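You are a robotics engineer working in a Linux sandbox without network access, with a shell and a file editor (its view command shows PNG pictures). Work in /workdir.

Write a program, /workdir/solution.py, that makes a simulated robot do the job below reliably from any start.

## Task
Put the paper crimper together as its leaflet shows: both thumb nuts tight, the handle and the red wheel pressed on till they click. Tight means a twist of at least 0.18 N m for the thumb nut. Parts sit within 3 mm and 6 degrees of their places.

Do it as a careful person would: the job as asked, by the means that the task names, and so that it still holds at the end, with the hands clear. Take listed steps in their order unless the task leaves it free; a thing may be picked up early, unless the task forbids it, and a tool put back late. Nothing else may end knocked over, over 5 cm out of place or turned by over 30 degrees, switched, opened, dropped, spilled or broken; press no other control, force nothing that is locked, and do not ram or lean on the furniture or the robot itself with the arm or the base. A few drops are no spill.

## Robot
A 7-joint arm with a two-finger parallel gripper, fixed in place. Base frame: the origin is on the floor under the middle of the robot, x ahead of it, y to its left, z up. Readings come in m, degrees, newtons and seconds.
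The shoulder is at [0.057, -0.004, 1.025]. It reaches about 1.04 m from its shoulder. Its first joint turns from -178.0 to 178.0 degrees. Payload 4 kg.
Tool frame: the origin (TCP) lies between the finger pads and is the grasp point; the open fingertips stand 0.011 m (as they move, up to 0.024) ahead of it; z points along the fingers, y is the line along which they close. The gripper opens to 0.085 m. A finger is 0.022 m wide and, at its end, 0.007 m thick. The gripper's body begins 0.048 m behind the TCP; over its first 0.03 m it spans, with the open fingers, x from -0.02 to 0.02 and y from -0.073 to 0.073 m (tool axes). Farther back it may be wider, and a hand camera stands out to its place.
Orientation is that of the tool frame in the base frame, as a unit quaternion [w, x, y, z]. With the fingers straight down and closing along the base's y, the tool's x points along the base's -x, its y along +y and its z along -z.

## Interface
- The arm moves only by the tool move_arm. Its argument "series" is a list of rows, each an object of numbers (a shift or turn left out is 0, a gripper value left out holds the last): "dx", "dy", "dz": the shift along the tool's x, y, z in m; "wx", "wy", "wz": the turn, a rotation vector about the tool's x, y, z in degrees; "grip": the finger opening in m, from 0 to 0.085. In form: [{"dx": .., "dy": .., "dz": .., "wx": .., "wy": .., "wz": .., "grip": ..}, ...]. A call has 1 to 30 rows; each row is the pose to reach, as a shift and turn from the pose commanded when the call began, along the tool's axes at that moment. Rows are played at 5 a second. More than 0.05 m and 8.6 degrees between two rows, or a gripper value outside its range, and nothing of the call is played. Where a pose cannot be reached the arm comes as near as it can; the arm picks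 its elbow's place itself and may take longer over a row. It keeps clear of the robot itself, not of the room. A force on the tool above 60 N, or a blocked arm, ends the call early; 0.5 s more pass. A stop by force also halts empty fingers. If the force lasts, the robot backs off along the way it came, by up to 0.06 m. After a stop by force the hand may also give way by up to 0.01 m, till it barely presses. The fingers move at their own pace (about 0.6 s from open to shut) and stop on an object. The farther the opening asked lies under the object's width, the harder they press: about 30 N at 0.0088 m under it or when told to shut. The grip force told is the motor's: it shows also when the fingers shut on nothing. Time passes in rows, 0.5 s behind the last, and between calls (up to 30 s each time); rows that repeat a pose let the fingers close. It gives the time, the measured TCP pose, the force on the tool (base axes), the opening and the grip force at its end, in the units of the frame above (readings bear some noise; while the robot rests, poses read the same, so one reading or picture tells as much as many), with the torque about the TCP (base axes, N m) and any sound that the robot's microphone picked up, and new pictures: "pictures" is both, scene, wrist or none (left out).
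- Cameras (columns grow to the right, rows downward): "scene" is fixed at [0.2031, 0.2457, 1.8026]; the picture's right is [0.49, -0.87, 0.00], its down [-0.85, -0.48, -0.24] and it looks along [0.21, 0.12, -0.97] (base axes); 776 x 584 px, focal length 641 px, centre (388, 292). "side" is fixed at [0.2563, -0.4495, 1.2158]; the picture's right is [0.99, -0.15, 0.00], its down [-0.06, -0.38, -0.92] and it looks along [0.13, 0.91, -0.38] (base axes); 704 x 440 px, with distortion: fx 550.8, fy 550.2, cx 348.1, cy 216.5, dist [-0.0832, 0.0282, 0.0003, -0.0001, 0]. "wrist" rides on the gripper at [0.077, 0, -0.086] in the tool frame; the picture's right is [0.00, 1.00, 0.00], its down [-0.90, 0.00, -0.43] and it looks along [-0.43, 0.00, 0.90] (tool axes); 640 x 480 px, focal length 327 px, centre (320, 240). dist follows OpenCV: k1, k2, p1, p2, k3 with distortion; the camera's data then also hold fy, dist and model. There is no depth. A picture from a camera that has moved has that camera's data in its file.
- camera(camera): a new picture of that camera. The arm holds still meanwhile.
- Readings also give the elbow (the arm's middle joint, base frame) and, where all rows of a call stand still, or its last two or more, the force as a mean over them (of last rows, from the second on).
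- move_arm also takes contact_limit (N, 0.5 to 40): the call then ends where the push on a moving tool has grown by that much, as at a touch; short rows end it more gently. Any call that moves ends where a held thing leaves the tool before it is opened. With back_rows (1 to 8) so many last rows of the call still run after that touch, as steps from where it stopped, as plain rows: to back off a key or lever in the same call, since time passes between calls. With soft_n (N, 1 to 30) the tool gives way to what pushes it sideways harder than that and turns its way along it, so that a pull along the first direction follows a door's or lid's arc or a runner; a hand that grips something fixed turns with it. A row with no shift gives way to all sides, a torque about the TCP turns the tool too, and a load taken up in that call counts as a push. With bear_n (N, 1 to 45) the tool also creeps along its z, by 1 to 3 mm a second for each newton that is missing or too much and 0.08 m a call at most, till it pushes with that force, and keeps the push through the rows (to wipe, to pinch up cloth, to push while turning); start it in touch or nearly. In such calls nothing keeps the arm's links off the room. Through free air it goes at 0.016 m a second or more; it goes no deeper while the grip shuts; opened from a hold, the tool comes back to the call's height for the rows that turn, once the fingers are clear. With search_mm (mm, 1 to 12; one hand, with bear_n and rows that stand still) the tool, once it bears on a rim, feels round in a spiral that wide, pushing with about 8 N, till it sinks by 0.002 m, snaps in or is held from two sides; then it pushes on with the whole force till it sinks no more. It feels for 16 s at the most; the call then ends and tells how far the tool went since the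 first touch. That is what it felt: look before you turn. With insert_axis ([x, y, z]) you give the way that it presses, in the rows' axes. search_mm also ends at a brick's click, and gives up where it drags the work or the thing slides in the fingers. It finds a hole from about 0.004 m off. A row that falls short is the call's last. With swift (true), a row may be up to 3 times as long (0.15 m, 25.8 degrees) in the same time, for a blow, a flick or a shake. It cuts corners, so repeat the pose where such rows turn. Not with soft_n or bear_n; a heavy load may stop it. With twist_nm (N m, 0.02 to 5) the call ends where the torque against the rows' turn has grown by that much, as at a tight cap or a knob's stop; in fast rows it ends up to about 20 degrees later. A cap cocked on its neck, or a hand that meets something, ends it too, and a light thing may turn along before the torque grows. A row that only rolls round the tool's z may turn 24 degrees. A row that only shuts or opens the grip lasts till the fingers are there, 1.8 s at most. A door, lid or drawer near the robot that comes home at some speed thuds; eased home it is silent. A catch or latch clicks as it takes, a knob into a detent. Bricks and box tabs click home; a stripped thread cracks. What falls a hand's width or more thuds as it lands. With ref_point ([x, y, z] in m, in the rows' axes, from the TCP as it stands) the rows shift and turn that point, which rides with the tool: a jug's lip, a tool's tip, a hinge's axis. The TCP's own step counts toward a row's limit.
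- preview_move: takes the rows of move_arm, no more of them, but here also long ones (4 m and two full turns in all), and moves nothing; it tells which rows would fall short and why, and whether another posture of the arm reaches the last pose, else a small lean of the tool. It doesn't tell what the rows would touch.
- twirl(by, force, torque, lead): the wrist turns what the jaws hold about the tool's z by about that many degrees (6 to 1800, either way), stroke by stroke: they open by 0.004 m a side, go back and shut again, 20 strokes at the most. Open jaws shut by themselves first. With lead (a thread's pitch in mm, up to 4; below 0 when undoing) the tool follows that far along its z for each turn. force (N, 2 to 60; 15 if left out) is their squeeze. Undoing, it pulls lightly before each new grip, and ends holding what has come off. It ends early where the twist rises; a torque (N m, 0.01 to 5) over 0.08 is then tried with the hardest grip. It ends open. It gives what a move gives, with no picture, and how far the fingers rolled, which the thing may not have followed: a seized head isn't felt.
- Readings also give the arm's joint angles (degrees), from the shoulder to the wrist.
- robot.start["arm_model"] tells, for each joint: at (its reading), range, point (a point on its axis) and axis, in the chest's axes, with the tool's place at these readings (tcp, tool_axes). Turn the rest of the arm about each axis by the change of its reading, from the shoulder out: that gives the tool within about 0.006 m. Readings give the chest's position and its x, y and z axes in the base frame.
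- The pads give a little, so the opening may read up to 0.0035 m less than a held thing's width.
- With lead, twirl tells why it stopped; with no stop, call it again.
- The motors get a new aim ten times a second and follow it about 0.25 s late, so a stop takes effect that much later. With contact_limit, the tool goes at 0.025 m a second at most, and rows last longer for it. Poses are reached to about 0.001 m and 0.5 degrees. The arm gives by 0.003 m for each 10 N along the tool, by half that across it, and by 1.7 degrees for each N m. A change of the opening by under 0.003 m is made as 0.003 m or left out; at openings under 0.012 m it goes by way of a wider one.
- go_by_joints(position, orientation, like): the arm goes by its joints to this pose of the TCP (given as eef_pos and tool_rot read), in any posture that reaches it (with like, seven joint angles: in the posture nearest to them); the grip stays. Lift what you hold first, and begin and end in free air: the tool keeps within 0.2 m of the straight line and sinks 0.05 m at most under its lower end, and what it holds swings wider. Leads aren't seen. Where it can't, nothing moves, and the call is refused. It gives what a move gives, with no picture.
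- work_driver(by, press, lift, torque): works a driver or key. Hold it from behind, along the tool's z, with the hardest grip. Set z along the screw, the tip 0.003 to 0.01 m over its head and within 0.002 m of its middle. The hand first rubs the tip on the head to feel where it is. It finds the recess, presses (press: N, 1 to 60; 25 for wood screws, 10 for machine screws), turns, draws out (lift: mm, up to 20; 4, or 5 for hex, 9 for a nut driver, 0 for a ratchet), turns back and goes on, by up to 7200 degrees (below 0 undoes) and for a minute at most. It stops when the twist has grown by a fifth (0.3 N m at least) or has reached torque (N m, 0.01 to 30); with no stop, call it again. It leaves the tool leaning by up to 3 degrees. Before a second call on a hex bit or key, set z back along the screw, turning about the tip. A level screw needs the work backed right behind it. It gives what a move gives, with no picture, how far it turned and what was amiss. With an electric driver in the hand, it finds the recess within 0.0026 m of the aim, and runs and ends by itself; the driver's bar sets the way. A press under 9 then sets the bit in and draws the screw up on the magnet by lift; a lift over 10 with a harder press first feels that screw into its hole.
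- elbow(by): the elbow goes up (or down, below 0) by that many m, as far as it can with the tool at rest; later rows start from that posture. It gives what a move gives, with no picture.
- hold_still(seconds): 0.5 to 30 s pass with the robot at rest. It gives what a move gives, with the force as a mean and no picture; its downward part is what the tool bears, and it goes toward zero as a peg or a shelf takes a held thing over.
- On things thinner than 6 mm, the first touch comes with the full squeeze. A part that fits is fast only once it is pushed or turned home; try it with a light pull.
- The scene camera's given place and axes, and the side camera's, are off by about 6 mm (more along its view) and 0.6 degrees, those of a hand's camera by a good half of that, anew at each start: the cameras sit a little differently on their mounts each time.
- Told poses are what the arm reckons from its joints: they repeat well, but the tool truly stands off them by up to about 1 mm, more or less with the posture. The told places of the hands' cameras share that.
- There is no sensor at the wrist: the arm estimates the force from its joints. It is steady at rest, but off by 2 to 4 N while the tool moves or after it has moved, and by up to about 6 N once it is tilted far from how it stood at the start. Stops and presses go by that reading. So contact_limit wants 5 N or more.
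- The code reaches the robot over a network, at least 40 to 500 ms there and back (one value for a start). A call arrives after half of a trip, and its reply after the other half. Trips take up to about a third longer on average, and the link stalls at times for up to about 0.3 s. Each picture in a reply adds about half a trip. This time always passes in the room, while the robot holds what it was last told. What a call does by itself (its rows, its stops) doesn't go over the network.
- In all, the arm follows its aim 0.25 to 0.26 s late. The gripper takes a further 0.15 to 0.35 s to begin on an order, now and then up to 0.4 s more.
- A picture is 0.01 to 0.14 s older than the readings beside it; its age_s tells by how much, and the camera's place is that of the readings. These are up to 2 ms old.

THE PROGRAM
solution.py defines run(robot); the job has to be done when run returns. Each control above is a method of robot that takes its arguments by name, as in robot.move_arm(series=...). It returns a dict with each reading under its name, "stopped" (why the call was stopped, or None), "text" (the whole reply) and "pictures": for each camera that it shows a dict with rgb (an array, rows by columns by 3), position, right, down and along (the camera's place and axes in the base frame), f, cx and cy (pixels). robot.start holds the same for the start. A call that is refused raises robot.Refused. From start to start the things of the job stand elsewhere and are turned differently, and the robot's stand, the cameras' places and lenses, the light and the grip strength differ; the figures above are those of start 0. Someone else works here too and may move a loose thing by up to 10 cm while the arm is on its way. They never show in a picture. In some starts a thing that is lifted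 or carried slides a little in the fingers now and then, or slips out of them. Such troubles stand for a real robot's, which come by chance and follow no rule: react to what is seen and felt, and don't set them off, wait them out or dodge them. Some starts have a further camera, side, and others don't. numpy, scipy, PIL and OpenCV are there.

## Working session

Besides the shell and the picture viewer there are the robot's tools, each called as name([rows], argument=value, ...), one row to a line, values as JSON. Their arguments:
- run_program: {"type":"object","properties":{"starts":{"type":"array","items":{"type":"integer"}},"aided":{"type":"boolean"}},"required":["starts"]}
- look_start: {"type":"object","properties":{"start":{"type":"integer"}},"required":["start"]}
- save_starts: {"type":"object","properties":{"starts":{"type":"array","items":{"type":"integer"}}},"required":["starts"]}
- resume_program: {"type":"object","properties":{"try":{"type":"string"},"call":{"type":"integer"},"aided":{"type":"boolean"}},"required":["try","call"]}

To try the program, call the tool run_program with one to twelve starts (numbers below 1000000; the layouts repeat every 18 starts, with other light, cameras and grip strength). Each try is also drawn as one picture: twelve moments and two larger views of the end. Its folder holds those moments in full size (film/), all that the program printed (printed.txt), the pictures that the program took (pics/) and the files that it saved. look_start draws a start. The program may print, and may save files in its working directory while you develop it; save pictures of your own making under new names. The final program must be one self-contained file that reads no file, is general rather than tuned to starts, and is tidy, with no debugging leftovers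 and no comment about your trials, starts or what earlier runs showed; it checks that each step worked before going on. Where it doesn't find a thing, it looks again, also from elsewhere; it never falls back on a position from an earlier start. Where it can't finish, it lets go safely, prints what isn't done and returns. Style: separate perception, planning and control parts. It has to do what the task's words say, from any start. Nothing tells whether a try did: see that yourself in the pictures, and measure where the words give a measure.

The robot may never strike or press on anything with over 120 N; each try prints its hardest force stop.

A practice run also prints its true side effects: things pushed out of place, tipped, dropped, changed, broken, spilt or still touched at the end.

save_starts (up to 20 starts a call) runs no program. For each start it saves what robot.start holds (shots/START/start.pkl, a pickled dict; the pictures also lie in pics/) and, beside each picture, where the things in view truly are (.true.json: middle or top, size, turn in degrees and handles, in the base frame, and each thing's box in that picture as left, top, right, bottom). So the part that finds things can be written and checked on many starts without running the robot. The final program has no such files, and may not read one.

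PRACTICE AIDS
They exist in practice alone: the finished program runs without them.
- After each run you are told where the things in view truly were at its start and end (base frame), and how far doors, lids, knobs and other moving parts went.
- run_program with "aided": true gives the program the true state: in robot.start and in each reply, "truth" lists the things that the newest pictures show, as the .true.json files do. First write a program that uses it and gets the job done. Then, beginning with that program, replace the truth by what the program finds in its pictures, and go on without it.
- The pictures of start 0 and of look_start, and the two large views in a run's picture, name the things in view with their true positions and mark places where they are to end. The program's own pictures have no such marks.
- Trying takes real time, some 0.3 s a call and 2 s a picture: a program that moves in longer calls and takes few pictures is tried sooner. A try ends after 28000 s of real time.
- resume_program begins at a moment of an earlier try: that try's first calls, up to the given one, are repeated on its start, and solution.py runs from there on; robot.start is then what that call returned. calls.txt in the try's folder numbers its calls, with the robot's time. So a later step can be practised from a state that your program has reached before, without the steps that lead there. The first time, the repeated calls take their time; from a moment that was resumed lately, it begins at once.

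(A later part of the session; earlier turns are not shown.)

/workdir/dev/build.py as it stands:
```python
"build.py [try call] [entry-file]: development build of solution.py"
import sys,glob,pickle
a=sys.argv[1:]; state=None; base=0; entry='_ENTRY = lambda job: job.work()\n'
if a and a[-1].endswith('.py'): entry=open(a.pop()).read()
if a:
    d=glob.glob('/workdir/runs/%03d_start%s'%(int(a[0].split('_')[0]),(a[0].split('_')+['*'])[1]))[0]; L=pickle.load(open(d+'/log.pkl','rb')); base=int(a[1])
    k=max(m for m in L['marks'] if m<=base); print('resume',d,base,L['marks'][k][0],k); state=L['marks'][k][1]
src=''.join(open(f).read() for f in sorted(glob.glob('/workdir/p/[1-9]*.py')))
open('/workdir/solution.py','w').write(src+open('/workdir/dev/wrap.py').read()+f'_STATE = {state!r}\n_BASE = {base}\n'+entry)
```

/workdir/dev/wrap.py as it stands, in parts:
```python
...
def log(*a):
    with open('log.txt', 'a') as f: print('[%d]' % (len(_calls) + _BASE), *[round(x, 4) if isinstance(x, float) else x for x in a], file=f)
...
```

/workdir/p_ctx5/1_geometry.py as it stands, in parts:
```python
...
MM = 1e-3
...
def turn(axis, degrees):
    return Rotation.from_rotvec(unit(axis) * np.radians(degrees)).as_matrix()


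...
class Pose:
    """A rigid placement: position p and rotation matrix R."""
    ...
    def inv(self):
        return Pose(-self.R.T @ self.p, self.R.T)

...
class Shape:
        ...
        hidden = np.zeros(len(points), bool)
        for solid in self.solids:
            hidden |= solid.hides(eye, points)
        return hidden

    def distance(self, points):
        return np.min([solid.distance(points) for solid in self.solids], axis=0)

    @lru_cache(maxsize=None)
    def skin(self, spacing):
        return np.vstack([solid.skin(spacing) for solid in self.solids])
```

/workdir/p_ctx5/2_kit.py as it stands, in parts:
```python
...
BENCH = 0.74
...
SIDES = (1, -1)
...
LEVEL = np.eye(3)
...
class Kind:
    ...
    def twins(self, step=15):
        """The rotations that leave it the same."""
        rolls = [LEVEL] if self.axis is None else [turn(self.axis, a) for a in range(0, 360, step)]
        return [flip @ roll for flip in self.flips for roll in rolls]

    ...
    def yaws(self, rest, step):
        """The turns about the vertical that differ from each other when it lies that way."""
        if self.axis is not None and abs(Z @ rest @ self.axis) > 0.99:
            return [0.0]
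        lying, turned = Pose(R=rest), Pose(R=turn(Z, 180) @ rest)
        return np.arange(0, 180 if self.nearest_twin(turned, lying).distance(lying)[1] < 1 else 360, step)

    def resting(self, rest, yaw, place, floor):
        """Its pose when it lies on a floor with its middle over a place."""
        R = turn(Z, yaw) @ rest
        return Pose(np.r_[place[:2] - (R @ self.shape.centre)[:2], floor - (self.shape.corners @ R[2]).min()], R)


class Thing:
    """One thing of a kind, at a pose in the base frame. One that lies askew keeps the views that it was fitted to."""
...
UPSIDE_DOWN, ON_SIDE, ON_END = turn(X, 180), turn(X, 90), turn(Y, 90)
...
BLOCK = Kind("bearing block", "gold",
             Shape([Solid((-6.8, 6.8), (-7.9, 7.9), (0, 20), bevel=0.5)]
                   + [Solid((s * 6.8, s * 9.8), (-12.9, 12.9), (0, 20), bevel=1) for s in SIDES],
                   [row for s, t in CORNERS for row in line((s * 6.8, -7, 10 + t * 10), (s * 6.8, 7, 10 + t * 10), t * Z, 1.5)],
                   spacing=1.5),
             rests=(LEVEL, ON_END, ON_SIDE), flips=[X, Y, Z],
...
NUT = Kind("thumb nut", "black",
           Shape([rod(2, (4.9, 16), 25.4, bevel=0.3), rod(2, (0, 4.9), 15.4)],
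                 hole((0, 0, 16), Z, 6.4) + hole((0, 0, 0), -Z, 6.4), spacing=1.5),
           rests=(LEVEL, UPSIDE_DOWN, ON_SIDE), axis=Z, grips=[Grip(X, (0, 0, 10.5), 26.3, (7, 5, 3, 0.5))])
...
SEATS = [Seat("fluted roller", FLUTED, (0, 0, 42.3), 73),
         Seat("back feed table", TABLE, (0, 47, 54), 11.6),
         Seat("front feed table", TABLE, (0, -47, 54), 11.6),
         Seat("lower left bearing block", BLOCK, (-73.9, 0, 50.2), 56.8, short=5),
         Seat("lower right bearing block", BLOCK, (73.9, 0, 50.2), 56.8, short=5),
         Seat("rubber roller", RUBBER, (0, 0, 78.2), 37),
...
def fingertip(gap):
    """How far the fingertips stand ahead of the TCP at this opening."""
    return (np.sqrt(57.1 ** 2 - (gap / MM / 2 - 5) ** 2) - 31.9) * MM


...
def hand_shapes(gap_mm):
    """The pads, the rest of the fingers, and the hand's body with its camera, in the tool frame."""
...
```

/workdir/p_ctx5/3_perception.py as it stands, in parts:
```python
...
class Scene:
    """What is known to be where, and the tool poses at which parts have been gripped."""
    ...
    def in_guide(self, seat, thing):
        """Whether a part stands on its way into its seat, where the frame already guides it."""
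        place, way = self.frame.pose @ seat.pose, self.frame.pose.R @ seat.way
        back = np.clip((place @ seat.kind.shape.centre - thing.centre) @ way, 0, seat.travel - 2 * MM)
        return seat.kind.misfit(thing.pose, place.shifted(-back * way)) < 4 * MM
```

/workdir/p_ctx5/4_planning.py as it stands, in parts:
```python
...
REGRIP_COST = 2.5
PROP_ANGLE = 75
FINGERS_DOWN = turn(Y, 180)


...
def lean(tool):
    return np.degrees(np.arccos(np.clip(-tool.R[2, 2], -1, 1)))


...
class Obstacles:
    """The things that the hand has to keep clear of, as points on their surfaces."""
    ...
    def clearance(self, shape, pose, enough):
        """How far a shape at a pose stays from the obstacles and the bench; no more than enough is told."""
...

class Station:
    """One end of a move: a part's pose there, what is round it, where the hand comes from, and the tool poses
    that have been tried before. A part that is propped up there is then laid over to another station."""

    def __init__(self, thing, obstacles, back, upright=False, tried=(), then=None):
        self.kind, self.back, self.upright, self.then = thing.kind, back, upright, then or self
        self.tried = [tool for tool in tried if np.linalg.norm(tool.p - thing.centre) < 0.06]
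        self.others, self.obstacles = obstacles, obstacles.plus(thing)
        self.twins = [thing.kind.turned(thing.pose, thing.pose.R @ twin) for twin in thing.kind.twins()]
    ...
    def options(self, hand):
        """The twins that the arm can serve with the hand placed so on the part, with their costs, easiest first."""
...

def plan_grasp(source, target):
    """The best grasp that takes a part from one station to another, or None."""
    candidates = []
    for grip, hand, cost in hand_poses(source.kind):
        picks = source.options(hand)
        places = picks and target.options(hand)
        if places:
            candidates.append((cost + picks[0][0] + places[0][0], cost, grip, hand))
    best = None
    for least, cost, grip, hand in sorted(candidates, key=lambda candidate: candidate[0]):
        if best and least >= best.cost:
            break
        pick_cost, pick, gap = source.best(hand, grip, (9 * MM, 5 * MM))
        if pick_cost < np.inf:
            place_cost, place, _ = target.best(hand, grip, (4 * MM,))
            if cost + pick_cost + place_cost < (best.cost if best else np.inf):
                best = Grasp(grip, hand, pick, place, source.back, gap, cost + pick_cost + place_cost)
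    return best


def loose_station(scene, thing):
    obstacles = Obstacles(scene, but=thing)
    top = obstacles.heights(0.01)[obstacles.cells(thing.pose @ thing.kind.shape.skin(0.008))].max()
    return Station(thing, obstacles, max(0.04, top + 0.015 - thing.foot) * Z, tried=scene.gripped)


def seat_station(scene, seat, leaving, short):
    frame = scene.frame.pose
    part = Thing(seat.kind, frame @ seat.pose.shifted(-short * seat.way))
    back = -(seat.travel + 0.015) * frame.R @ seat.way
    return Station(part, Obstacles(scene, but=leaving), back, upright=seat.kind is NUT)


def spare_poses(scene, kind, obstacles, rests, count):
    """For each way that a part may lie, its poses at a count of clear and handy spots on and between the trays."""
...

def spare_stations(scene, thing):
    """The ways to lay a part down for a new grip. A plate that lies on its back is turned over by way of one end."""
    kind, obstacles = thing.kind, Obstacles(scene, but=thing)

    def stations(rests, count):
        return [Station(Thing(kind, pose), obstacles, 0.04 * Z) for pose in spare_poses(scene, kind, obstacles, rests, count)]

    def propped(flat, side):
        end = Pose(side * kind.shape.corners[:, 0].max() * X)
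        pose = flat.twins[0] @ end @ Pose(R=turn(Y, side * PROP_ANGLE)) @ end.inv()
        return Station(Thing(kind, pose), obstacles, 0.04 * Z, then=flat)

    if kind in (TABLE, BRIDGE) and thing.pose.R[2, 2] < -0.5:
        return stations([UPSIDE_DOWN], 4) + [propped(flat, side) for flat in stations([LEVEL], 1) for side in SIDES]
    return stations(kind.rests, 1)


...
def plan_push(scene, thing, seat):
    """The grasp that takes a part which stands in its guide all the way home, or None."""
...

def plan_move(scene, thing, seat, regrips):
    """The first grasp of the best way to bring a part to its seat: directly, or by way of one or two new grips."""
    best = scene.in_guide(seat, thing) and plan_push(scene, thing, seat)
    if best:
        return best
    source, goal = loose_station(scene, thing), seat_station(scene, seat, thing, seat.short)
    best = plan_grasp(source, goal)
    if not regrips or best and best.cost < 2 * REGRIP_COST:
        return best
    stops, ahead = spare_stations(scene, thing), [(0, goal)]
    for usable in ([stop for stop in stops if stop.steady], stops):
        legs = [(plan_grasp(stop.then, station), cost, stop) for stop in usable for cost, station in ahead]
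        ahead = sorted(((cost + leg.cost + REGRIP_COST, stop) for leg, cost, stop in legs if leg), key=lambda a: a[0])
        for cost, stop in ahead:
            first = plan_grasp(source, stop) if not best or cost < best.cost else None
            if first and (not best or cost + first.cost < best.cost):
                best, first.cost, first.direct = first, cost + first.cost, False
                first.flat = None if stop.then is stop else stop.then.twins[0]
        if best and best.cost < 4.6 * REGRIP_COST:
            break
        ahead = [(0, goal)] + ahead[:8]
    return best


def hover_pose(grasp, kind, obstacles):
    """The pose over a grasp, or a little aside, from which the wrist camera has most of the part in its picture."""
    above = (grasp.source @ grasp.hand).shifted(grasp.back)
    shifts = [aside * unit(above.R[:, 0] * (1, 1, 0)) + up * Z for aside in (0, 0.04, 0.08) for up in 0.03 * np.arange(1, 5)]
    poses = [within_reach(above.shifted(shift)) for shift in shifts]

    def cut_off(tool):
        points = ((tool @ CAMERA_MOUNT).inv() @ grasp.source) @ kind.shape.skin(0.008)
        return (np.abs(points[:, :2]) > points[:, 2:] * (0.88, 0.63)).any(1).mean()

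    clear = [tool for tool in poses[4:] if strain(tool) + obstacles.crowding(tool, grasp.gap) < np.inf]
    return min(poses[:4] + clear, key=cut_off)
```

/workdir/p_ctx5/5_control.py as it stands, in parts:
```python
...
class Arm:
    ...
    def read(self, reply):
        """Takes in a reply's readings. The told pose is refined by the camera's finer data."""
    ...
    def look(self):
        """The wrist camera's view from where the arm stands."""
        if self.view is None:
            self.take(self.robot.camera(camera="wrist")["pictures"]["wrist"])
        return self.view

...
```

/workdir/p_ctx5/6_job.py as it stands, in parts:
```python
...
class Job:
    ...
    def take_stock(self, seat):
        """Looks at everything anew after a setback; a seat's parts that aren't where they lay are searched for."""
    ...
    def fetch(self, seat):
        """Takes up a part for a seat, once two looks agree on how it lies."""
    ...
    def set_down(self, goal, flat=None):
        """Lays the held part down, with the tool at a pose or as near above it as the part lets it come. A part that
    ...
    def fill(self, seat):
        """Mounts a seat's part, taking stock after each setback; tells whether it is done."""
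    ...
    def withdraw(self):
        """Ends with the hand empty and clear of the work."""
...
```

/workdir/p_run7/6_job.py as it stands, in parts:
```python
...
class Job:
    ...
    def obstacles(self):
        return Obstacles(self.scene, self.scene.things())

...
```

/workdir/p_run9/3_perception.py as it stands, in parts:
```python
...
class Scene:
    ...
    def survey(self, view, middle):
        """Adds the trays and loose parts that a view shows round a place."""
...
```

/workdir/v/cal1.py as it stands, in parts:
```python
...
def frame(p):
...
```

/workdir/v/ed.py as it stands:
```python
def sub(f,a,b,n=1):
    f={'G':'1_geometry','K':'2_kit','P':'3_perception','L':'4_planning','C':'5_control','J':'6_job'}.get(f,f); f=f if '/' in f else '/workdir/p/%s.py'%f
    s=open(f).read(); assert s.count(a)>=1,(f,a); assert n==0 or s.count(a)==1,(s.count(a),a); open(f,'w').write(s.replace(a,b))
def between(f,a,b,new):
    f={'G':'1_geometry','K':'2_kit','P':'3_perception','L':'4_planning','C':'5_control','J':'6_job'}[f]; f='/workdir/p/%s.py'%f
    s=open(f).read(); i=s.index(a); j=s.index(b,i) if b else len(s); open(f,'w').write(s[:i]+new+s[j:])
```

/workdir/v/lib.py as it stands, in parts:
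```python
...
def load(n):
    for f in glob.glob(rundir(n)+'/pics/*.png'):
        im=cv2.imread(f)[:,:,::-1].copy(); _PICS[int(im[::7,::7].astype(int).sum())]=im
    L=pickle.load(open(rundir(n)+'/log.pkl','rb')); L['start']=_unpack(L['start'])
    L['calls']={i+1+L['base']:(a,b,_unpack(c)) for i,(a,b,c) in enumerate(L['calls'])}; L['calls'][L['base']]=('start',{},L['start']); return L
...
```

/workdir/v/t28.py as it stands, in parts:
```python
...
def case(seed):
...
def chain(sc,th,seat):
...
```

```bash
cd /workdir && cat > /tmp/e.py <<'EOF'
exec(open('v/ed.py').read())
between('L','@lru_cache(maxsize=None)\ndef hand_poses','class Station:','''@lru_cache(maxsize=None)
def hand_poses(kind, cornered):
    """Every way to hold a part: the grip, the tool's pose in the part's frame, and a cost. The pads' corners let a
    leaning hand get at a low part."""
    ways = []
    for grip in kind.grips:
        across = np.roll(grip.closing, 1)
        rolled_alike = kind.axis is not None and abs(kind.axis @ grip.closing) > 0.5
        holds = [(bite, 0, 0.5 * rank) for rank, bite in enumerate(grip.bites)]
        holds += [(bite * MM, side * 7 * MM, cost) for bite, cost in ((6, 1.5), (4, 2), (2.5, 3)) for side in SIDES if cornered]
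        for side, angle in itertools.product(SIDES, [0] if rolled_alike else range(0, 360, 15)):
            y, z = side * grip.closing, turn(grip.closing, angle) @ across
            R = np.c_[np.cross(y, z), y, z]
            ways += [(grip, Pose(grip.centre + R @ (aside, 0, bite - fingertip(grip.width)), R), grip.cost + cost)
                     for bite, aside, cost in holds]
    return ways


''')
sub('L','''def plan_grasp(source, target):''','''def plan_grasp(source, target, cornered=False):''')
sub('L','''in hand_poses(source.kind):''','''in hand_poses(source.kind, cornered and not target.upright):''')
between('L','def plan_move(','def hover_pose','''def plan_chain(source, goal, stops, cornered):
    """The first grasp of the best way from one station to another: directly, or by way of one or two of the stops."""
    best, ahead = plan_grasp(source, goal, cornered), [(0, goal)]
    for usable in ([stop for stop in stops if stop.steady], stops):
        legs = [(plan_grasp(stop.then, station, cornered), cost, stop) for stop in usable for cost, station in ahead]
        ahead = sorted(((cost + leg.cost + REGRIP_COST, stop) for leg, cost, stop in legs if leg), key=lambda a: a[0])
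        for cost, stop in ahead:
            first = plan_grasp(source, stop, cornered) if not best or cost < best.cost else None
            if first and (not best or cost + first.cost < best.cost):
                best, first.cost, first.direct = first, cost + first.cost, False
                first.flat = None if stop.then is stop else stop.then.twins[0]
        if best and best.cost < 4.6 * REGRIP_COST:
            break
        ahead = [(0, goal)] + ahead[:8]
    return best


def plan_move(scene, thing, seat, regrips):
    """The first grasp of the best way to bring a part to its seat, with new grips on the way if they are allowed."""
    best = scene.in_guide(seat, thing) and plan_push(scene, thing, seat)
    if best:
        return best
    source, goal = loose_station(scene, thing), seat_station(scene, seat, thing, seat.short)
    best = plan_grasp(source, goal)
    if not regrips or best and best.cost < 2 * REGRIP_COST:
        return best
    stops = spare_stations(scene, thing)
    return plan_chain(source, goal, stops, False) or plan_chain(source, goal, stops, True)


''')
EOF
python3 /tmp/e.py; cat > v/t29.py <<'EOF'
exec(open('/workdir/v/t28.py').read().split("if __name__")[0] if False else open('/workdir/v/t28.py').read().rsplit("if __name__",1)[0])
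for seed in map(int,sys.argv[1:]):
    d,sc,seat,th,r=case(seed); t0=time.time(); loc=sc.frame.pose.inv()@th.centre; yaw=th.pose.yaw-sc.frame.pose.yaw; foot=th.foot
    out=chain(sc,th,seat)
    print(seed,d%18,seat.name,'rest',r,(loc*1e3).round(),'floor %.0f'%((foot-BENCH)*1e3),round(yaw),out,'%.0fs'%(time.time()-t0),flush=True)
EOF
export OMP_NUM_THREADS=1; (python3 v/t29.py 47 84 13 28 4 82 71 22 > /tmp/a2.txt &  python3 v/t29.py 94 235 59 266 50 96 70 253 > /tmp/b2.txt; wait); cat /tmp/a2.txt /tmp/b2.txt
```

```text
47 11 left thumb nut rest 1 [  58. -159.    8.] floor 0 117 ['NONE'] 17s
84 3 left thumb nut rest 1 [  85. -129.    8.] floor 0 -73 ['NONE'] 18s
13 8 carrying handle rest 2 [351. -97.  22.] floor 4 -22 ['24.0', '12.7', '9.5', '0.1'] 25s
28 3 carrying handle rest 2 [316. -33.  22.] floor 4 -83 ['NONE'] 7s
4 5 red wheel rest 1 [265. -66.  17.] floor 4 262 ['12.3', '2.5'] 29s
82 4 red wheel rest 1 [254. -26.  17.] floor 4 126 ['11.1', '1.9'] 22s
71 9 lower left bearing block rest 1 [  43. -104.   10.] floor 0 181 ['NONE'] 17s
22 5 lower right bearing block rest 1 [150. -82.  10.] floor 0 37 ['NONE'] 17s
94 10 lower left bearing block rest 1 [128. -62.  10.] floor 0 103 ['27.5', '10.9'] 38s
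235 4 upper left bearing block rest 2 [251. -13.  17.] floor 4 -14 ['16.4', '13.9', '0.6'] 35s
59 6 upper right bearing block rest 2 [ 236. -152.   17.] floor 4 47 ['NONE'] 20s
266 17 front feed table rest 2 [284.   2.  27.] floor 4 -91 ['13.6', '0.5'] 23s
50 6 right thumb nut rest 2 [105. -33.  13.] floor 0 68 ['17.1', '11.8', '0.0'] 32s
96 6 left thumb nut rest 2 [   6. -114.   13.] floor 0 78 ['18.4', '11.9', '0.0'] 34s
70 3 lower right bearing block rest 2 [ 216. -103.   17.] floor 4 214 ['13.9', '1.4'] 22s
253 2 lower left bearing block rest 1 [187. -13.  14.] floor 4 -78 ['NONE'] 19s
```

```bash
cd /workdir && cat > v/t30.py <<'EOF'
exec(open('/workdir/v/t28.py').read().rsplit("if __name__",1)[0])
import collections
for seed in map(int,sys.argv[1:]):
    d,sc,seat,th,r=case(seed); src=loose_station(sc,th); print('--',seed,seat.name,r,(th.centre*1e3).round())
    res=collections.defaultdict(lambda:[0,0,np.full(3,-99.)])
    for grip,hand,cost in hand_poses(th.kind,True):
        for c,tw in src.options(hand):
            tool=tw@hand; k=(round(grip.width*1e3),round(lean(tool)/5)*5); res[k][0]+=1
            room=np.array([src.obstacles.clearance(s,tool,.02)*1e3 for s in hand_shapes(round(grip.width*1e3+10))])
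            if (room-(1.2,2.5,6)).min()>(res[k][2]-(1.2,2.5,6)).min(): res[k][2]=room
            res[k][1]+=bool((room>=(1.2,2.5,6)).all())
    for k in sorted(res): print(k,res[k][0],res[k][1],res[k][2].round(1))
EOF
OMP_NUM_THREADS=1 python3 v/t30.py 47 71 22 59 28
```

```text
-- 47 left thumb nut 1 [410. 342. 748.]
(26, 0) 440 280 [ 5.4 12.5 15.6]
(26, 15) 832 222 [ 3.1 10.6 20. ]
(26, 30) 768 56 [2.1 9.7 9.5]
(26, 45) 548 16 [ 1.6  8.6 20. ]
(26, 60) 392 12 [1.2 7.3 9.9]
-- 71 lower left bearing block 1 [438. 391. 750.]
(20, 0) 36 0 [ 5.  12.  -1.2]
(20, 15) 72 32 [ 5.  12.  13.7]
(20, 30) 36 0 [  5.   -6.3 -27.4]
(26, 0) 72 0 [ 4.3 -8.8  4.7]
(26, 15) 144 0 [ 0.3 -6.6  7. ]
(26, 30) 144 0 [-3.6 -2.8  3.7]
(26, 45) 144 0 [ 4.3 -0.4  3.8]
(26, 60) 144 0 [ 4.3  0.2 10.3]
-- 22 lower right bearing block 1 [408. -40. 750.]
(20, 0) 72 0 [-2.5  4.5 20. ]
(20, 15) 144 0 [-3.   2.5 20. ]
(20, 30) 72 0 [-3.2  0.6  1.3]
(20, 45) 72 0 [ -3.4  -0.9 -23.3]
(20, 60) 72 0 [ -3.4  -1.2 -31.5]
(26, 0) 72 0 [-2.6 -0.2 12.9]
(26, 15) 144 0 [-2.1  0.7 12.9]
(26, 30) 104 0 [-2.7  2.1  7.8]
(26, 45) 72 0 [-3.2 -1.3 20. ]
(26, 60) 144 0 [-3.2 -0.8 19.9]
-- 59 upper right bearing block 2 [328. 221. 757.]
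(20, 0) 152 152 [ 5.2 12.2 20. ]
(20, 15) 232 232 [ 5.2 12.2 20. ]
(20, 30) 192 160 [ 5.2 12.2 20. ]
(20, 45) 156 28 [ 5.2 12.2 20. ]
(20, 60) 156 0 [  5.2  12.2 -18.7]
-- 28 carrying handle 2 [ 457. -316.  762.]
(14, 0) 36 20 [ 3.6  7.6 20. ]
(14, 15) 72 12 [ 2.7  7.8 20. ]
(14, 30) 72 8 [ 1.9  5.6 11.6]
(14, 45) 66 2 [ 1.4  7.  20. ]
(14, 60) 18 0 [  1.7   7.  -44.3]
(70, 0) 40 40 [ 5.1 11.1 20. ]
(70, 15) 80 80 [ 5.1 10.3 20. ]
(70, 30) 80 80 [ 5.1 10.9 20. ]
(70, 45) 74 24 [ 5.1 12.1 20. ]
(70, 60) 20 0 [  5.1  12.1 -40.5]
```

```bash
cd /workdir && cat > v/t31.py <<'EOF'
exec(open('/workdir/v/t28.py').read().rsplit("if __name__",1)[0])
for seed in map(int,sys.argv[1:]):
    d,sc,seat,th,r=case(seed); src=loose_station(sc,th); print('--',seed,seat.name,r,(th.centre*1e3).round())
    goal=seat_station(sc,seat,th,seat.short); stops=spare_stations(sc,th)
    f=lambda g:'%4.1f'%g.cost if g else '  - '
    for s in stops:
        p=s.twins[0]
        print((p.p*1e3).round(),p.R[2].round(),'%4d'%p.yaw,'from',f(plan_grasp(src,s,True)),'goal',f(plan_grasp(s,goal,True)),'|',*[f(plan_grasp(s,t,True)) for t in stops[:10]])
EOF
OMP_NUM_THREADS=1 python3 v/t31.py 47 59 28
```

```text
-- 47 left thumb nut 1 [410. 342. 748.]
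[598. 258. 744.] [0. 0. 1.]    0 from   -  goal  0.0 |  0.0   -   7.2  8.9   -    -   9.7  9.8 10.8 12.0
[598. 258. 760.] [ 0.  0. -1.]    0 from  1.0 goal   -  |   -   1.0 10.9 10.5 12.1 13.1 10.2 10.2   -    - 
[598. 266. 757.] [0. 1. 0.]    0 from   -  goal   -  |  7.1 10.8  0.1  0.2  0.2  0.1  0.2  0.2  0.1  0.1
[577. 250. 757.] [0. 1. 0.]   45 from   -  goal   -  |  8.6 10.5  0.2  0.2  0.1  0.1  0.1  0.2  0.2  0.1
[590. 258. 757.] [0. 1. 0.]   89 from   -  goal   -  |   -  12.0  0.2  0.1  0.1  0.0  0.1  0.1  1.3  1.3
[592. 252. 757.] [0. 1. 0.]  135 from   -  goal   -  |   -  13.1  0.1  0.1  0.0  0.0  0.1  0.1  1.3  1.5
[598. 250. 757.] [0. 1. 0.]  180 from   -  goal   -  |  9.4 10.1  0.2  0.1  0.1  0.1  0.1  0.2  0.2  0.2
[603. 252. 757.] [0. 1. 0.] -135 from   -  goal   -  |  9.6 10.1  0.2  0.2  0.1  0.1  0.2  0.2  0.1  0.1
[606. 258. 757.] [0. 1. 0.]  -90 from   -  goal   -  | 10.6   -   0.1  0.2  1.3  1.3  0.2  0.1  0.1  0.1
[603. 264. 757.] [0. 1. 0.]  -45 from   -  goal   -  | 11.7   -   0.1  0.1  1.3  1.5  0.2  0.1  0.1  0.0
-- 59 upper right bearing block 2 [328. 221. 757.]
[460. 278. 744.] [0. 0. 1.]    0 from   -  goal  0.6 |  0.1  0.2  0.1  0.1   -    -    -    -    -    - 
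[458. 306. 744.] [0. 0. 1.]   45 from   -  goal  0.6 |  0.2  0.2  0.1  0.1   -    -    -    -    -    - 
[445. 291. 744.] [0. 0. 1.]   89 from   -  goal  0.6 |  0.1  0.1  0.1  0.0   -    -    -    -    -    - 
[445. 291. 744.] [0. 0. 1.]  135 from   -  goal  0.5 |  0.1  0.1  0.0  0.0   -    -    -    -    -    - 
[450. 278. 754.] [-1.  0.  0.]    0 from   -  goal   -  |   -    -    -    -   1.1  1.0  1.1  1.1   -    - 
[451. 299. 754.] [-1.  0.  0.]   45 from   -  goal   -  |   -    -    -    -   1.0  1.0  1.1  1.1   -    - 
[445. 281. 754.] [-1.  0.  0.]   89 from   -  goal   -  |   -    -    -    -   1.1  1.1  1.1  1.1   -    - 
[452. 284. 754.] [-1.  0.  0.]  135 from   -  goal   -  |   -    -    -    -   1.1  1.1  1.1  1.0   -    - 
[460. 288. 757.] [0. 1. 0.]    0 from  0.9 goal   -  |   -    -    -    -    -    -    -    -   0.1  0.2
[451. 313. 757.] [0. 1. 0.]   45 from  0.9 goal   -  |   -    -    -    -    -    -    -    -   0.2  0.2
[450. 278. 757.] [0. 1. 0.]   89 from  0.9 goal   -  |   -    -    -    -    -    -    -    -   0.1  0.1
[451. 299. 757.] [0. 1. 0.]  135 from  0.8 goal   -  |   -    -    -    -    -    -    -    -   0.1  0.1
-- 28 carrying handle 2 [ 457. -316.  762.]
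[ 490. -250.  744.] [0. 0. 1.]    0 from   -  goal  0.1 |  0.1  0.1  0.1  0.1  9.7  9.0   -    -    -    - 
[ 490. -250.  744.] [0. 0. 1.]   45 from   -  goal  0.0 |  0.1  0.0  0.0  0.1   -    -    -    -    -    - 
[ 490. -250.  744.] [0. 0. 1.]   89 from   -  goal  0.0 |  0.1  0.0  0.1  0.1   -    -    -    -    -    - 
[ 490. -250.  744.] [0. 0. 1.]  135 from   -  goal  0.1 |  0.1  0.1  0.1  0.2  8.3  7.5   -    -    -    - 
[ 490. -232.  751.] [0. 1. 0.]    0 from   -  goal   -  |  9.7   -    -   8.3  0.6  0.6  0.6  0.6  0.7  0.7
[ 477. -237.  751.] [0. 1. 0.]   45 from   -  goal   -  |  9.0   -    -   7.5  0.6  0.5  0.5  0.6  0.6  2.2
[ 472. -250.  751.] [0. 1. 0.]   89 from   -  goal   -  |   -    -    -    -   0.6  0.5  0.6  0.6  0.7  1.6
[ 477. -263.  751.] [0. 1. 0.]  135 from   -  goal   -  |   -    -    -    -   0.6  0.6  0.6  0.7  0.7  0.6
[ 490. -268.  751.] [0. 1. 0.]  180 from   -  goal   -  |   -    -    -    -   0.7  0.6  0.7  0.7  0.6  0.6
[ 503. -263.  751.] [0. 1. 0.] -135 from   -  goal   -  |   -    -    -    -   0.7  2.2  1.6  0.6  0.6  0.5
[ 508. -250.  751.] [0. 1. 0.]  -90 from   -  goal   -  | 12.2   -    -  10.5  0.7  1.6  1.6  0.7  0.6  0.6
[ 503. -237.  751.] [0. 1. 0.]  -45 from   -  goal   -  |  9.0   -    -   7.4  0.7  0.6  0.6  0.7  0.7  0.6
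[ 490. -250.  780.] [ 0.  0. -1.]    0 from  0.1 goal   -  |   -    -    -    -    -    -    -    -    -    - 
[ 490. -250.  780.] [ 0.  0. -1.]   45 from  0.1 goal   -  |   -    -    -    -    -    -    -    -    -    - 
[ 490. -250.  780.] [ 0.  0. -1.]   89 from  0.1 goal   -  |   -    -    -    -    -    -    -    -    -    - 
[ 490. -250.  780.] [ 0.  0. -1.]  135 from  0.1 goal   -  |   -    -    -    -    -    -    -    -    -    - 
```

```bash
cd /workdir && cat > /tmp/e.py <<'EOF'
exec(open('v/ed.py').read())
sub('L','''def spare_stations(scene, thing):
    """The ways to lay a part down for a new grip. A plate that lies on its back is turned over by way of one end."""''','''def spare_stations(scene, thing, count):
    """The ways to lay a part down for a new grip, each at a count of spots. A plate that lies on its back is turned
    over by way of one end."""''')
sub('L','''    def stations(rests, count):
        return [Station(Thing(kind, pose), obstacles, 0.04 * Z) for pose in spare_poses(scene, kind, obstacles, rests, count)]''','''    def stations(rests, spots):
        return [Station(Thing(kind, pose), obstacles, 0.04 * Z) for pose in spare_poses(scene, kind, obstacles, rests, spots)]''')
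sub('L','''        return stations([UPSIDE_DOWN], 4) + [propped(flat, side) for flat in stations([LEVEL], 1) for side in SIDES]
    return stations(kind.rests, 1)''','''        return stations([UPSIDE_DOWN], 4) + [propped(flat, side) for flat in stations([LEVEL], count) for side in SIDES]
    return stations(kind.rests, count)''')
sub('L','''directly, or by way of one or two of the stops."""''','''directly, or by way of up to three stops."""''')
sub('L','''    for usable in ([stop for stop in stops if stop.steady], stops):
''','''    for usable, good_enough in (([stop for stop in stops if stop.steady], 4.6 * REGRIP_COST), (stops, np.inf), (stops, 0)):
''')
sub('L','''        if best and best.cost < 4.6 * REGRIP_COST:
            break
        ahead = [(0, goal)] + ahead[:8]''','''        if best and best.cost < good_enough:
            break
        ahead = [(0, goal)] + variety(ahead)''')
sub('L','''def plan_chain(''','''def variety(ranked):
    """Of stops with their costs, cheapest first, the first few for each way that the part lies there."""
    rests = [tuple(stop.twins[0].R[2].round()) for _, stop in ranked]
    return [entry for index, entry in enumerate(ranked) if rests[:index].count(rests[index]) < 4]


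def plan_chain(''')
sub('L','''    stops = spare_stations(scene, thing)
    return plan_chain(source, goal, stops, False) or plan_chain(source, goal, stops, True)''','''    return (plan_chain(source, goal, spare_stations(scene, thing, 1), cornered=False)
            or plan_chain(source, goal, spare_stations(scene, thing, 3), cornered=True))''')
EOF
python3 /tmp/e.py; export OMP_NUM_THREADS=1; (python3 v/t29.py 47 84 28 71 > /tmp/a2.txt &  python3 v/t29.py 22 59 253 235 > /tmp/b2.txt; wait); cat /tmp/a2.txt /tmp/b2.txt
```

```text
47 11 left thumb nut rest 1 [  58. -159.    8.] floor 0 117 ['26.5', '22.9', '12.3', '9.7', '0.0'] 98s
84 3 left thumb nut rest 1 [  85. -129.    8.] floor 0 -73 ['28.1', '22.9', '10.0', '0.0'] 103s
28 3 carrying handle rest 2 [316. -33.  22.] floor 4 -83 ['19.1', '10.1', '0.1'] 29s
71 9 lower left bearing block rest 1 [  43. -104.   10.] floor 0 181 ['32.4', '24.1', '12.9', '9.8'] 178s
22 5 lower right bearing block rest 1 [150. -82.  10.] floor 0 37 ['NONE'] 49s
59 6 upper right bearing block rest 2 [ 236. -152.   17.] floor 4 47 ['11.1', '0.6'] 28s
253 2 lower left bearing block rest 1 [187. -13.  14.] floor 4 -78 ['27.1', '22.8', '12.1', '1.4'] 71s
235 4 upper left bearing block rest 2 [251. -13.  17.] floor 4 -14 ['10.7', '8.1'] 27s
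```

```bash
cd /workdir && cat > v/t32.py <<'EOF'
exec(open('/workdir/v/t28.py').read().rsplit("if __name__",1)[0])
ob=Obstacles(Scene())
for kind,a,b in ((BLOCK,ON_END,LEVEL),(BLOCK,ON_SIDE,LEVEL),(NUT,UPSIDE_DOWN,ON_SIDE),(NUT,ON_SIDE,LEVEL)):
  for r in (.35,.45,.55,.65):
    row=[]
    for yaw in range(0,180,30):
        s=Station(Thing(kind,kind.resting(a,yaw,np.array([r,0]),BENCH)),ob,.04*Z)
        gs=[plan_grasp(s,Station(Thing(kind,kind.resting(b,y2,np.array([r,0]),BENCH)),ob,.04*Z),True) for y2 in kind.yaws(b,45)]
        g=min((g for g in gs if g),key=lambda g:g.cost,default=None)
        row.append('%4.1f(%2.0f/%2.0f)'%(g.cost,lean(g.source@g.hand),lean(g.target@g.hand)) if g else '     -     ')
    print(kind.name,r,*row,flush=True)
EOF
OMP_NUM_THREADS=1 python3 v/t32.py
```

```text
bearing block 0.35      -           -           -           -           -           -     
bearing block 0.45      -           -           -           -           -           -     
bearing block 0.55      -           -           -           -           -           -     
bearing block 0.65      -           -           -           -           -           -     
bearing block 0.35      -           -           -           -           -           -     
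bearing block 0.45  6.8(60/30)  6.7(60/30)  8.4(30/60)  8.4(30/60)  8.4(30/60)  6.7(60/30)
bearing block 0.55  6.3(60/30)  6.9(60/30)  7.9(30/60)  7.9(30/60)  7.9(30/60)  6.9(60/30)
bearing block 0.65  5.8(60/30)  6.9(60/30)  8.7(30/60)      -       8.7(30/60)  6.9(60/30)
thumb nut 0.35      -           -           -           -           -           -     
thumb nut 0.45      -           -           -           -           -           -     
thumb nut 0.55      -           -           -           -           -           -     
thumb nut 0.65      -           -           -           -           -           -     
thumb nut 0.35      -           -           -           -           -           -     
thumb nut 0.45  7.7(60/30)  7.5(60/30)  9.4(30/60)  9.4(30/60)  9.4(30/60)  7.5(60/30)
thumb nut 0.55  7.2(60/30)  7.8(60/30)  8.9(30/60)  8.9(30/60)  8.9(30/60)  7.8(60/30)
thumb nut 0.65  6.7(60/30)  8.7(30/60)      -           -           -       8.7(30/60)
```

```bash
cd /workdir && cat > v/t33.py <<'EOF'
exec(open('/workdir/v/t28.py').read().rsplit("if __name__",1)[0])
import collections
ob=Obstacles(Scene())
for kind,a in ((BLOCK,ON_END),(NUT,UPSIDE_DOWN)):
    src=Station(Thing(kind,kind.resting(a,30,np.array([.55,0]),BENCH)),ob,.04*Z)
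    res=collections.defaultdict(lambda:[0,0,np.full(3,-99.)])
    for grip,hand,cost in hand_poses(kind,True):
        for c,tw in src.options(hand):
            tool=tw@hand; k=(round(grip.width*1e3),round(lean(tool)/5)*5*(1 if tool.R[2,0]>0 else -1)); res[k][0]+=1
            room=np.array([src.obstacles.clearance(s,tool,.02)*1e3 for s in hand_shapes(round(grip.width*1e3+10))])
            if (room-(1.2,2.5,6)).min()>(res[k][2]-(1.2,2.5,6)).min(): res[k][2]=room
            res[k][1]+=bool((room>=(1.2,2.5,6)).all())
    for k in sorted(res): print(k,res[k][0],res[k][1],res[k][2].round(1))
EOF
OMP_NUM_THREADS=1 python3 v/t33.py
```

```text
(20, -60) 72 0 [  5.   11.5 -44.3]
(20, -45) 72 0 [ 5.  12.  -6.1]
(20, -30) 72 40 [ 5. 12. 20.]
(20, -15) 72 64 [ 5. 12. 20.]
(20, 0) 72 72 [ 5. 12. 20.]
(20, 15) 72 64 [ 5. 12. 20.]
(20, 30) 72 40 [ 5. 12. 20.]
(20, 45) 72 32 [ 5. 12. 20.]
(20, 60) 36 12 [ 5.  11.5 20. ]
(26, -45) 4 0 [ 3.4 10.5 -8.8]
(26, -30) 72 40 [ 5.1 12.1 20. ]
(26, -15) 72 64 [ 5.1 12.1 20. ]
(26, 0) 72 72 [ 5.1 12.1 20. ]
(26, 15) 72 64 [ 5.1 12.1 20. ]
(26, 30) 72 40 [ 5.1 12.1 20. ]
(26, 45) 4 4 [ 3.4 10.5 20. ]
(26, -60) 240 0 [  1.2   7.3 -48.8]
(26, -45) 288 0 [  1.6   8.6 -10.7]
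(26, -30) 420 42 [ 2.1  9.7 20. ]
(26, -15) 448 138 [ 3.1 10.6 20. ]
(26, 0) 460 322 [ 5.4 12.5 20. ]
(26, 15) 388 120 [ 3.1 10.6 20. ]
(26, 30) 360 36 [ 2.1  9.7 20. ]
(26, 45) 248 24 [ 1.6  8.6 20. ]
(26, 60) 160 16 [ 1.2  7.3 20. ]
```

```bash
cd /workdir && cat > /tmp/e.py <<'EOF'
exec(open('v/ed.py').read())
sub('L','''        holds += [(bite * MM, side * 7 * MM, cost) for bite, cost in ((6, 1.5), (4, 2), (2.5, 3)) for side in SIDES if cornered]
''','''        if cornered:
            holds += [(bite * MM, side * aside * MM, cost) for bite, aside, cost in CORNER_HOLDS for side in SIDES]
''')
sub('L','''PROP_ANGLE = 75
''','''PROP_ANGLE = 75
CORNER_HOLDS = [(2, 3, 1.5), (5, 7, 1.5), (1.5, 7, 2.5)]  # bite and offset from the pads' middle in mm, and cost
''')
EOF
python3 /tmp/e.py; export OMP_NUM_THREADS=1; python3 v/t32.py;  (python3 v/t29.py 47 84 28 71 > /tmp/a2.txt &  python3 v/t29.py 22 59 253 235 > /tmp/b2.txt; wait); cat /tmp/a2.txt /tmp/b2.txt
```

```text
bearing block 0.35      -           -           -           -           -           -     
bearing block 0.45  9.5(30/60)  9.5(30/60)  9.5(60/30)  9.5(30/60)  9.5(60/30)  9.5(30/60)
bearing block 0.55  9.0(30/60)  9.0(30/60)  9.0(30/60)  9.0(30/60)  9.0(30/60)  9.0(30/60)
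bearing block 0.65      -       9.9(30/60)  8.5(30/60)  8.5(30/60)  8.5(30/60)  9.9(30/60)
bearing block 0.35      -           -           -           -           -           -     
bearing block 0.45  6.8(60/30)  6.7(60/30)  8.1(30/60)  8.1(30/60)  8.1(30/60)  6.7(60/30)
bearing block 0.55  6.3(60/30)  6.9(60/30)  7.6(30/60)  7.6(30/60)  7.6(30/60)  6.9(60/30)
bearing block 0.65  5.8(60/30)  6.9(60/30)  8.5(30/60)      -       8.5(30/60)  6.9(60/30)
thumb nut 0.35      -           -           -           -           -           -     
thumb nut 0.45  9.3(60/30)  9.3(60/30)  9.3(60/30)  9.3(60/30)  9.3(60/30)  9.3(60/30)
thumb nut 0.55  8.8(60/30)  8.8(60/30)  8.8(60/30)  8.8(60/30)  8.8(60/30)  8.8(60/30)
thumb nut 0.65  8.4(60/30)  8.4(60/30)  8.4(60/30)  8.4(60/30)  8.4(60/30)  8.4(60/30)
thumb nut 0.35      -           -           -           -           -           -     
thumb nut 0.45  7.6(30/60)  7.5(60/30)  7.6(30/60)  7.6(30/60)  7.6(30/60)  7.5(60/30)
thumb nut 0.55  7.2(60/30)  7.2(30/60)  7.2(30/60)  7.2(30/60)  7.2(30/60)  7.2(30/60)
thumb nut 0.65  6.7(60/30)  6.8(30/60)      -           -           -       6.8(30/60)
47 11 left thumb nut rest 1 [  58. -159.    8.] floor 0 117 ['20.9', '12.3', '9.7', '0.0'] 42s
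84 3 left thumb nut rest 1 [  85. -129.    8.] floor 0 -73 ['26.9', '21.2', '10.0', '0.0'] 107s
28 3 carrying handle rest 2 [316. -33.  22.] floor 4 -83 ['19.3', '10.1', '0.1'] 31s
71 9 lower left bearing block rest 1 [  43. -104.   10.] floor 0 181 ['19.7', '13.7', '1.4'] 129s
22 5 lower right bearing block rest 1 [150. -82.  10.] floor 0 37 ['NONE'] 49s
59 6 upper right bearing block rest 2 [ 236. -152.   17.] floor 4 47 ['11.1', '0.6'] 29s
253 2 lower left bearing block rest 1 [187. -13.  14.] floor 4 -78 ['16.8', '22.8', '12.1', '1.4'] 57s
235 4 upper left bearing block rest 2 [251. -13.  17.] floor 4 -14 ['10.7', '8.1'] 29s
```

```bash
cd /workdir && cat > /tmp/e.py <<'EOF'
exec(open('v/ed.py').read())
sub('L','''    return (plan_chain(source, goal, spare_stations(scene, thing, 1), cornered=False)
            or plan_chain(source, goal, spare_stations(scene, thing, 3), cornered=True))''','''    best = plan_chain(source, goal, spare_stations(scene, thing, 1), cornered=False)
    if best and best.cost < 7 * REGRIP_COST:
        return best
    return plan_chain(source, goal, spare_stations(scene, thing, 3), cornered=True) or best''')
EOF
python3 /tmp/e.py; cat dev/e_one.py; cat > dev/e_flip.py <<'EOF'
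def _flip(job, seat, rests):
    sc = job.scene
    things = [t for t in sc.loose if t.kind is seat.kind]
    if not things: return False
    thing = things[0]; done = False
    for rest in rests:
        def choose(seat, rest=rest):
            t = min((t for t in sc.loose if t.kind is seat.kind), key=lambda t: np.linalg.norm(t.centre - thing.centre))
            ob = Obstacles(sc, but=t); src = loose_station(sc, t)
            gs = [plan_grasp(src, Station(Thing(t.kind, p), ob, 0.04 * Z), True) for p in spare_poses(sc, t.kind, ob, [rest], 3)]
            g = min((g for g in gs if g), key=lambda g: g.cost, default=None)
            if g is None: raise KeyError
            g.direct = False
            return g, t
        job.choose = choose
        try:
            job.fetch(seat)
            job.set_down(job.arm.load.grasp.target @ job.arm.load.pose.inv())
            thing = sc.loose[-1]; done = True
            log('FLIPPED', seat.name, thing.centre * 1e3, thing.pose.R[2])
        except KeyError:
            log('NOFLIP', seat.name); break
        except job.troubles as e:
            log('FLIPTROUBLE', seat.name, e); return True
        finally:
            del job.choose
    if done: sc.loose.remove(thing)
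    return done
def _ENTRY(job):
    rng = np.random.default_rng(int(job.arm.look().image.sum()) if hasattr(job.arm.look(), 'image') else int(abs(job.arm.roll) * 10))
    job.survey()
    plan = {1: [ON_SIDE], 3 + int(rng.integers(2)) * 3: [[ON_END], [ON_SIDE]][int(rng.random() < .3)], 9: [ON_SIDE, UPSIDE_DOWN][:1 + int(rng.random() < .7)],
            12: [ON_SIDE, UPSIDE_DOWN][:1 + int(rng.random() < .7)]}
    for k, seat in enumerate(SEATS):
        if k < len(job.scene.seated): continue
        if k in plan and _flip(job, seat, plan[k]):
            try: job.take_stock(seat)
            except job.troubles as e: log('STOCKTROUBLE', e)
        if not job.fill(seat): break
        job.scene.seated.append(seat)
    job.withdraw(); print('seated', len(job.scene.seated))
EOF
sed -n '/^class View/,/^class Outline/p' p/3_perception.py | head -40; sed -n '/^class Scene/,$p' p/3_perception.py
```

```text
def _ENTRY(job):
    global ATTEMPTS; ATTEMPTS = 3
    seat = SEATS[len(job.scene.seated)]
    job.take_stock(seat)
    print(job.fill(seat))
class View:
    """A picture with its camera. For the wrist camera it also knows the tool's pose and the fingers' gap."""

    def __init__(self, picture, mount=None, gap=None):
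        rgb = picture["rgb"]
        self.f, self.middle = picture["f"], np.array([picture["cx"], picture["cy"]]) - 0.5
        if picture.get("dist") is not None:
            lens = np.array([[self.f, 0, self.middle[0]], [0, picture.get("fy", self.f), self.middle[1]], [0, 0, 1]])
            pinhole = lens.copy()
            pinhole[1, 1] = self.f
            rgb = cv2.undistort(rgb, lens, np.array(picture["dist"], float), None, pinhole)
        self.image = cv2.GaussianBlur(rgb.astype(np.float32), (0, 0), 0.6)
        self.size = np.array(rgb.shape[1::-1])
        axes = np.array([picture["right"], picture["down"], picture["along"]]).T
        self.camera = Pose(picture["position"], Rotation.from_matrix(axes).as_matrix())
        self.tool, self.hand, self.layers = None, [], {}
        if mount is not None:
            self.tool = self.camera @ CAMERA_MOUNT.inv()
            self.camera = self.tool @ mount
            self.hand = [(shape, self.tool) for shape in hand_shapes(round(gap / MM))[:2]]

    def project(self, points):
        q = self.camera.inv() @ points
        return q[..., :2] / np.maximum(q[..., 2:], 1e-3) * self.f + self.middle

    def frames(self, points, border=6):
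        """Which of the points fall inside the picture."""
        pixels = self.project(points)
        ahead = (points - self.camera.p) @ self.camera.R[:, 2] > 0.04
        return ahead & (pixels > border).all(-1) & (pixels < self.size - border).all(-1)

    def sees(self, points, others=()):
        """Which of the points are in the picture and hidden neither by the hand nor by the other things."""
        seen = self.frames(points)
        for shape, pose in self.hand + [(thing.kind.shape, thing.pose) for thing in others]:
            if seen.any() and self.may_hide(shape, pose, points):
                local = pose.inv()
                seen[seen] = ~shape.hides(local @ self.camera.p, local @ points[seen])
        return seen

class Scene:
    """What is known to be where, and the tool poses at which parts have been gripped."""

    def __init__(self):
        self.frame, self.anchor, self.trays, self.loose, self.seated, self.gripped = None, None, [], [], [], []

    def mounted(self):
        return [Thing(seat.kind, self.frame.pose @ seat.pose) for seat in self.seated]

    def things(self, but=None):
        return [thing for thing in [self.frame] + self.trays + self.loose + self.mounted() if thing is not but]

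    def leaflet(self):
        return Thing(LEAFLET, self.frame.pose @ LEAFLET_STAND)

    def tray_spots(self):
        """Where to look for the trays: where they have been seen, or else beside the frame."""
        seen = [tray.pose.p for tray in self.trays if tray.quality > 0.4]
        return seen if len(seen) == len(TRAYS) else self.frame.pose @ TRAY_SPOTS

    def to_mount(self, kind):
        return sum(seat.kind is kind and seat not in self.seated for seat in SEATS)

    def missing(self, kind):
        return self.to_mount(kind) > sum(thing.kind is kind for thing in self.loose)

    def floors(self, kind, place):
        """The heights that a thing of a kind may rest on at a place, the likeliest first."""
        if (np.abs(self.frame.pose.inv() @ place)[:2] < FRAME.shape.solids[0].half[:2]).all():
            return [BENCH + FRAME.shape.solids[0].corners[:, 2].max(), BENCH]
        for tray in self.trays:
            inset = (tray.kind.shape.solids[0].half - np.abs(tray.pose.inv() @ place))[:2].min()
            if inset > -8 * MM:
                return [BENCH + TRAY_RIM] * (kind is BRIDGE) + [BENCH + TRAY_FLOOR] + [BENCH] * int(inset < 8 * MM)
        return [BENCH] + [BENCH + TRAY_FLOOR] * (len(self.trays) < len(TRAYS))

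    def fits_in(self, thing):
        """Whether a thing has room beside the frame, what is mounted on it, and the leaflet."""
        return not any(overlap(thing, other, MM if other.kind is thing.kind else -MM)
                       for other in [self.frame, self.leaflet()] + self.mounted())

    def is_new(self, thing):
        return self.fits_in(thing) and not any(overlap(thing, other) for other in self.loose if other.kind is thing.kind)

    def search(self, kind, view, middle, radius, count, rests):
        fixed = [self.frame, self.leaflet()] + self.mounted()
        return list(filter(self.fits_in, find(kind, view, middle, radius, partial(self.floors, kind), fixed, count, rests)))

    def note(self, thing):
        """Enters a loose thing in place of those that it overlaps; of each kind only the best seen are kept."""
        kept = sorted([other for other in self.loose if not overlap(thing, other)] + [thing], key=lambda t: -t.quality)
        self.loose = []
        for other in kept:
            if self.missing(other.kind):
                self.loose.append(other)

    def restock(self, sights):
        """Finds the trays and the loose parts anew, in views of spots: first one of each tray, then others for what
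        is still missing. The trays face as the frame does. Of two things in one place, a long one is the likelier."""
        pairs = [[(tray, merit(tray, view, [self.frame])) for kind, (view, spot) in zip(kinds, sights)
                  for tray in find(kind, view, spot, 0.14, on_bench, [self.frame], least=0.25)]
                 for kinds in itertools.permutations(TRAYS)]
        self.trays = [Thing(tray.kind, tray.kind.nearest_twin(tray.pose, self.frame.pose), tray.quality)
                      for tray, _ in max(pairs, key=lambda pair: sum(score for _, score in pair))]
        self.loose = []
        for index, (view, spot) in enumerate(sights):
            for kind in filter(self.to_mount if index < len(TRAYS) else self.missing, PARTS):
                for thing in self.search(kind, view, spot, 0.25, self.to_mount(kind), range(kind.usual)):
                    if all(thing.quality + 0.25 * kind.long > other.quality + 0.25 * other.kind.long
                           for other in self.loose if overlap(thing, other)):
                        self.note(thing)

    def confirm(self, thing, view):
        """A loose thing as a close view shows it, or None when it isn't there."""
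        self.loose.remove(thing)
        kind, others = thing.kind, self.things()
        found = list(filter(self.is_new, self.search(kind, view, thing.centre, 0.03, 2, range(len(kind.rests)))))
        seen = min(found, key=lambda t: np.linalg.norm(t.centre - thing.centre) - 0.05 * t.quality, default=None)
        if thing.views:
            askew = fit_askew(kind, thing.pose, thing.views + [view], others)
            flat = rate_all(kind, seen.pose, askew.views, others) if seen else 0
            if rate(kind, askew.pose, view, others) > 0.4 and askew.quality > flat + 0.05:
                seen = askew
        else:
            pose = fit(kind.shape, thing.pose, [view], LYING, others, (8, 5, 3, 2))
            unmoved = Thing(kind, pose, rate(kind, pose, view, others))
            if unmoved.quality > max(0.75, seen.quality + 0.15 if seen else 0):
                seen = unmoved
        if seen:
            self.loose.append(seen)
        return seen

    def strays(self, kind, views, middle):
        """The patches of a kind's colour round a place that no known part accounts for."""
        alike = [thing for thing in self.loose + self.mounted() if thing.kind.colour == kind.colour]
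        return [(place, yaw) for place, yaw in patches(kind, views, middle, 0.18)
                if (self.leaflet().pose.inv() @ place)[1] < 0.03
                and all(thing.kind.shape.distance(thing.pose.inv() @ place[None])[0] > 5 * MM for thing in alike)]

    def identify(self, kind, views, place, yaw):
        """Enters the thing of a kind that two close views show at a place: as lying flat, unless they clearly
        show it askew."""
        others, best = self.things(), Thing(kind, Pose(), 0.0)
        for view, rest in itertools.product(views, range(len(kind.rests))):
            for thing in filter(self.is_new, self.search(kind, view, place, 0.03, 2, [rest])):
                pose = fit(kind.shape, thing.pose, views, LYING, others)
                best = max(best, Thing(kind, pose, rate_all(kind, pose, views, others)), key=lambda t: t.quality)
        log("flat", best.centre * 1e3, best.pose.yaw, best.pose.R[2], best.quality)
        if best.quality < 0.8:
            askew = find_askew(kind, views, place, yaw, min(self.floors(kind, place)), others)
            log("askew", askew.centre * 1e3, askew.pose.yaw, askew.pose.R[2], askew.quality)
            if askew.quality > best.quality + 0.08 and self.is_new(askew):
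                best = askew
        if best.quality > 0.5:
            self.note(best)

    def place_frame(self, pose):
        self.anchor = Pose(np.r_[pose.p[:2], BENCH], turn(Z, pose.yaw))
        self.frame = Thing(FRAME, self.anchor)

    def track_frame(self, view, others=()):
        """Fits the frame anew to a close view; tells how well the view bears it out."""
        others = self.mounted() + list(others)
        belief = stiffness((1, 1, 0.5), (0.1, 0.1, 0.25))
        pose = fit(FRAME.shape, self.frame.pose, [view], belief, others, (5, 3, 2, 2), self.anchor)
        self.frame = Thing(FRAME, pose, rate(FRAME, pose, view, others))
        return self.frame.quality

    def aim(self):
        """The frame's pose to aim by: its latest fit, evened out with the survey's unless it has clearly moved."""
        step = self.frame.pose.offset_from(self.anchor)
        return self.anchor.nudged(0.4 * step) if np.linalg.norm(step[:3]) < 2 * MM else self.frame.pose

    def at_seat(self, seat, views):
        """The part that views show at a seat or on its way into it."""
        kind, frame, others = seat.kind, self.frame.pose, self.things()
        shifts = -np.arange(0, seat.travel + 2 * MM, 0.7 * MM)[:, None] * (frame.R @ seat.way)
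        starts = [frame @ seat.pose] + [best_shift(kind, frame @ seat.pose @ Pose(R=R), view, shifts, others)[1]
                                        for view in views for R in [LEVEL] + [turn(Z, 180)] * (kind is FLUTED)]
        belief = stiffness((0.7, 0.7, 2), (1.5, 1.5, 1.5), frame.R @ swing(Z, -seat.way))
        poses = [fit(kind.shape, start, views, belief, others) for start in starts]
        things = [Thing(kind, pose, rate_all(kind, pose, views, others), views) for pose in poses]
        return max(things, key=lambda thing: thing.quality + 0.1 * (thing is things[0]))

    def is_home(self, seat, thing):
        home = Thing(seat.kind, self.frame.pose @ seat.pose)
        return (thing.kind is seat.kind and np.linalg.norm(thing.centre - home.centre) < 2.7 * MM
                and seat.kind.nearest_twin(thing.pose, home.pose).distance(home.pose)[1] < 5)

    def in_guide(self, seat, thing):
        """Whether a part stands on its way into its seat, where the frame already guides it."""
        place, way = self.frame.pose @ seat.pose, self.frame.pose.R @ seat.way
        back = np.clip((place @ seat.kind.shape.centre - thing.centre) @ way, 0, seat.travel - 2 * MM)
        return seat.kind.misfit(thing.pose, place.shifted(-back * way)) < 4 * MM
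```

```bash
cd /workdir && python3 dev/build.py dev/e_flip.py && python3 -c "import ast;ast.parse(open('solution.py').read())"; export OMP_NUM_THREADS=1; (nohup python3 v/t28.py 0 105 > /tmp/a3.txt 2>&1 &)
```

```text
(no output)
```

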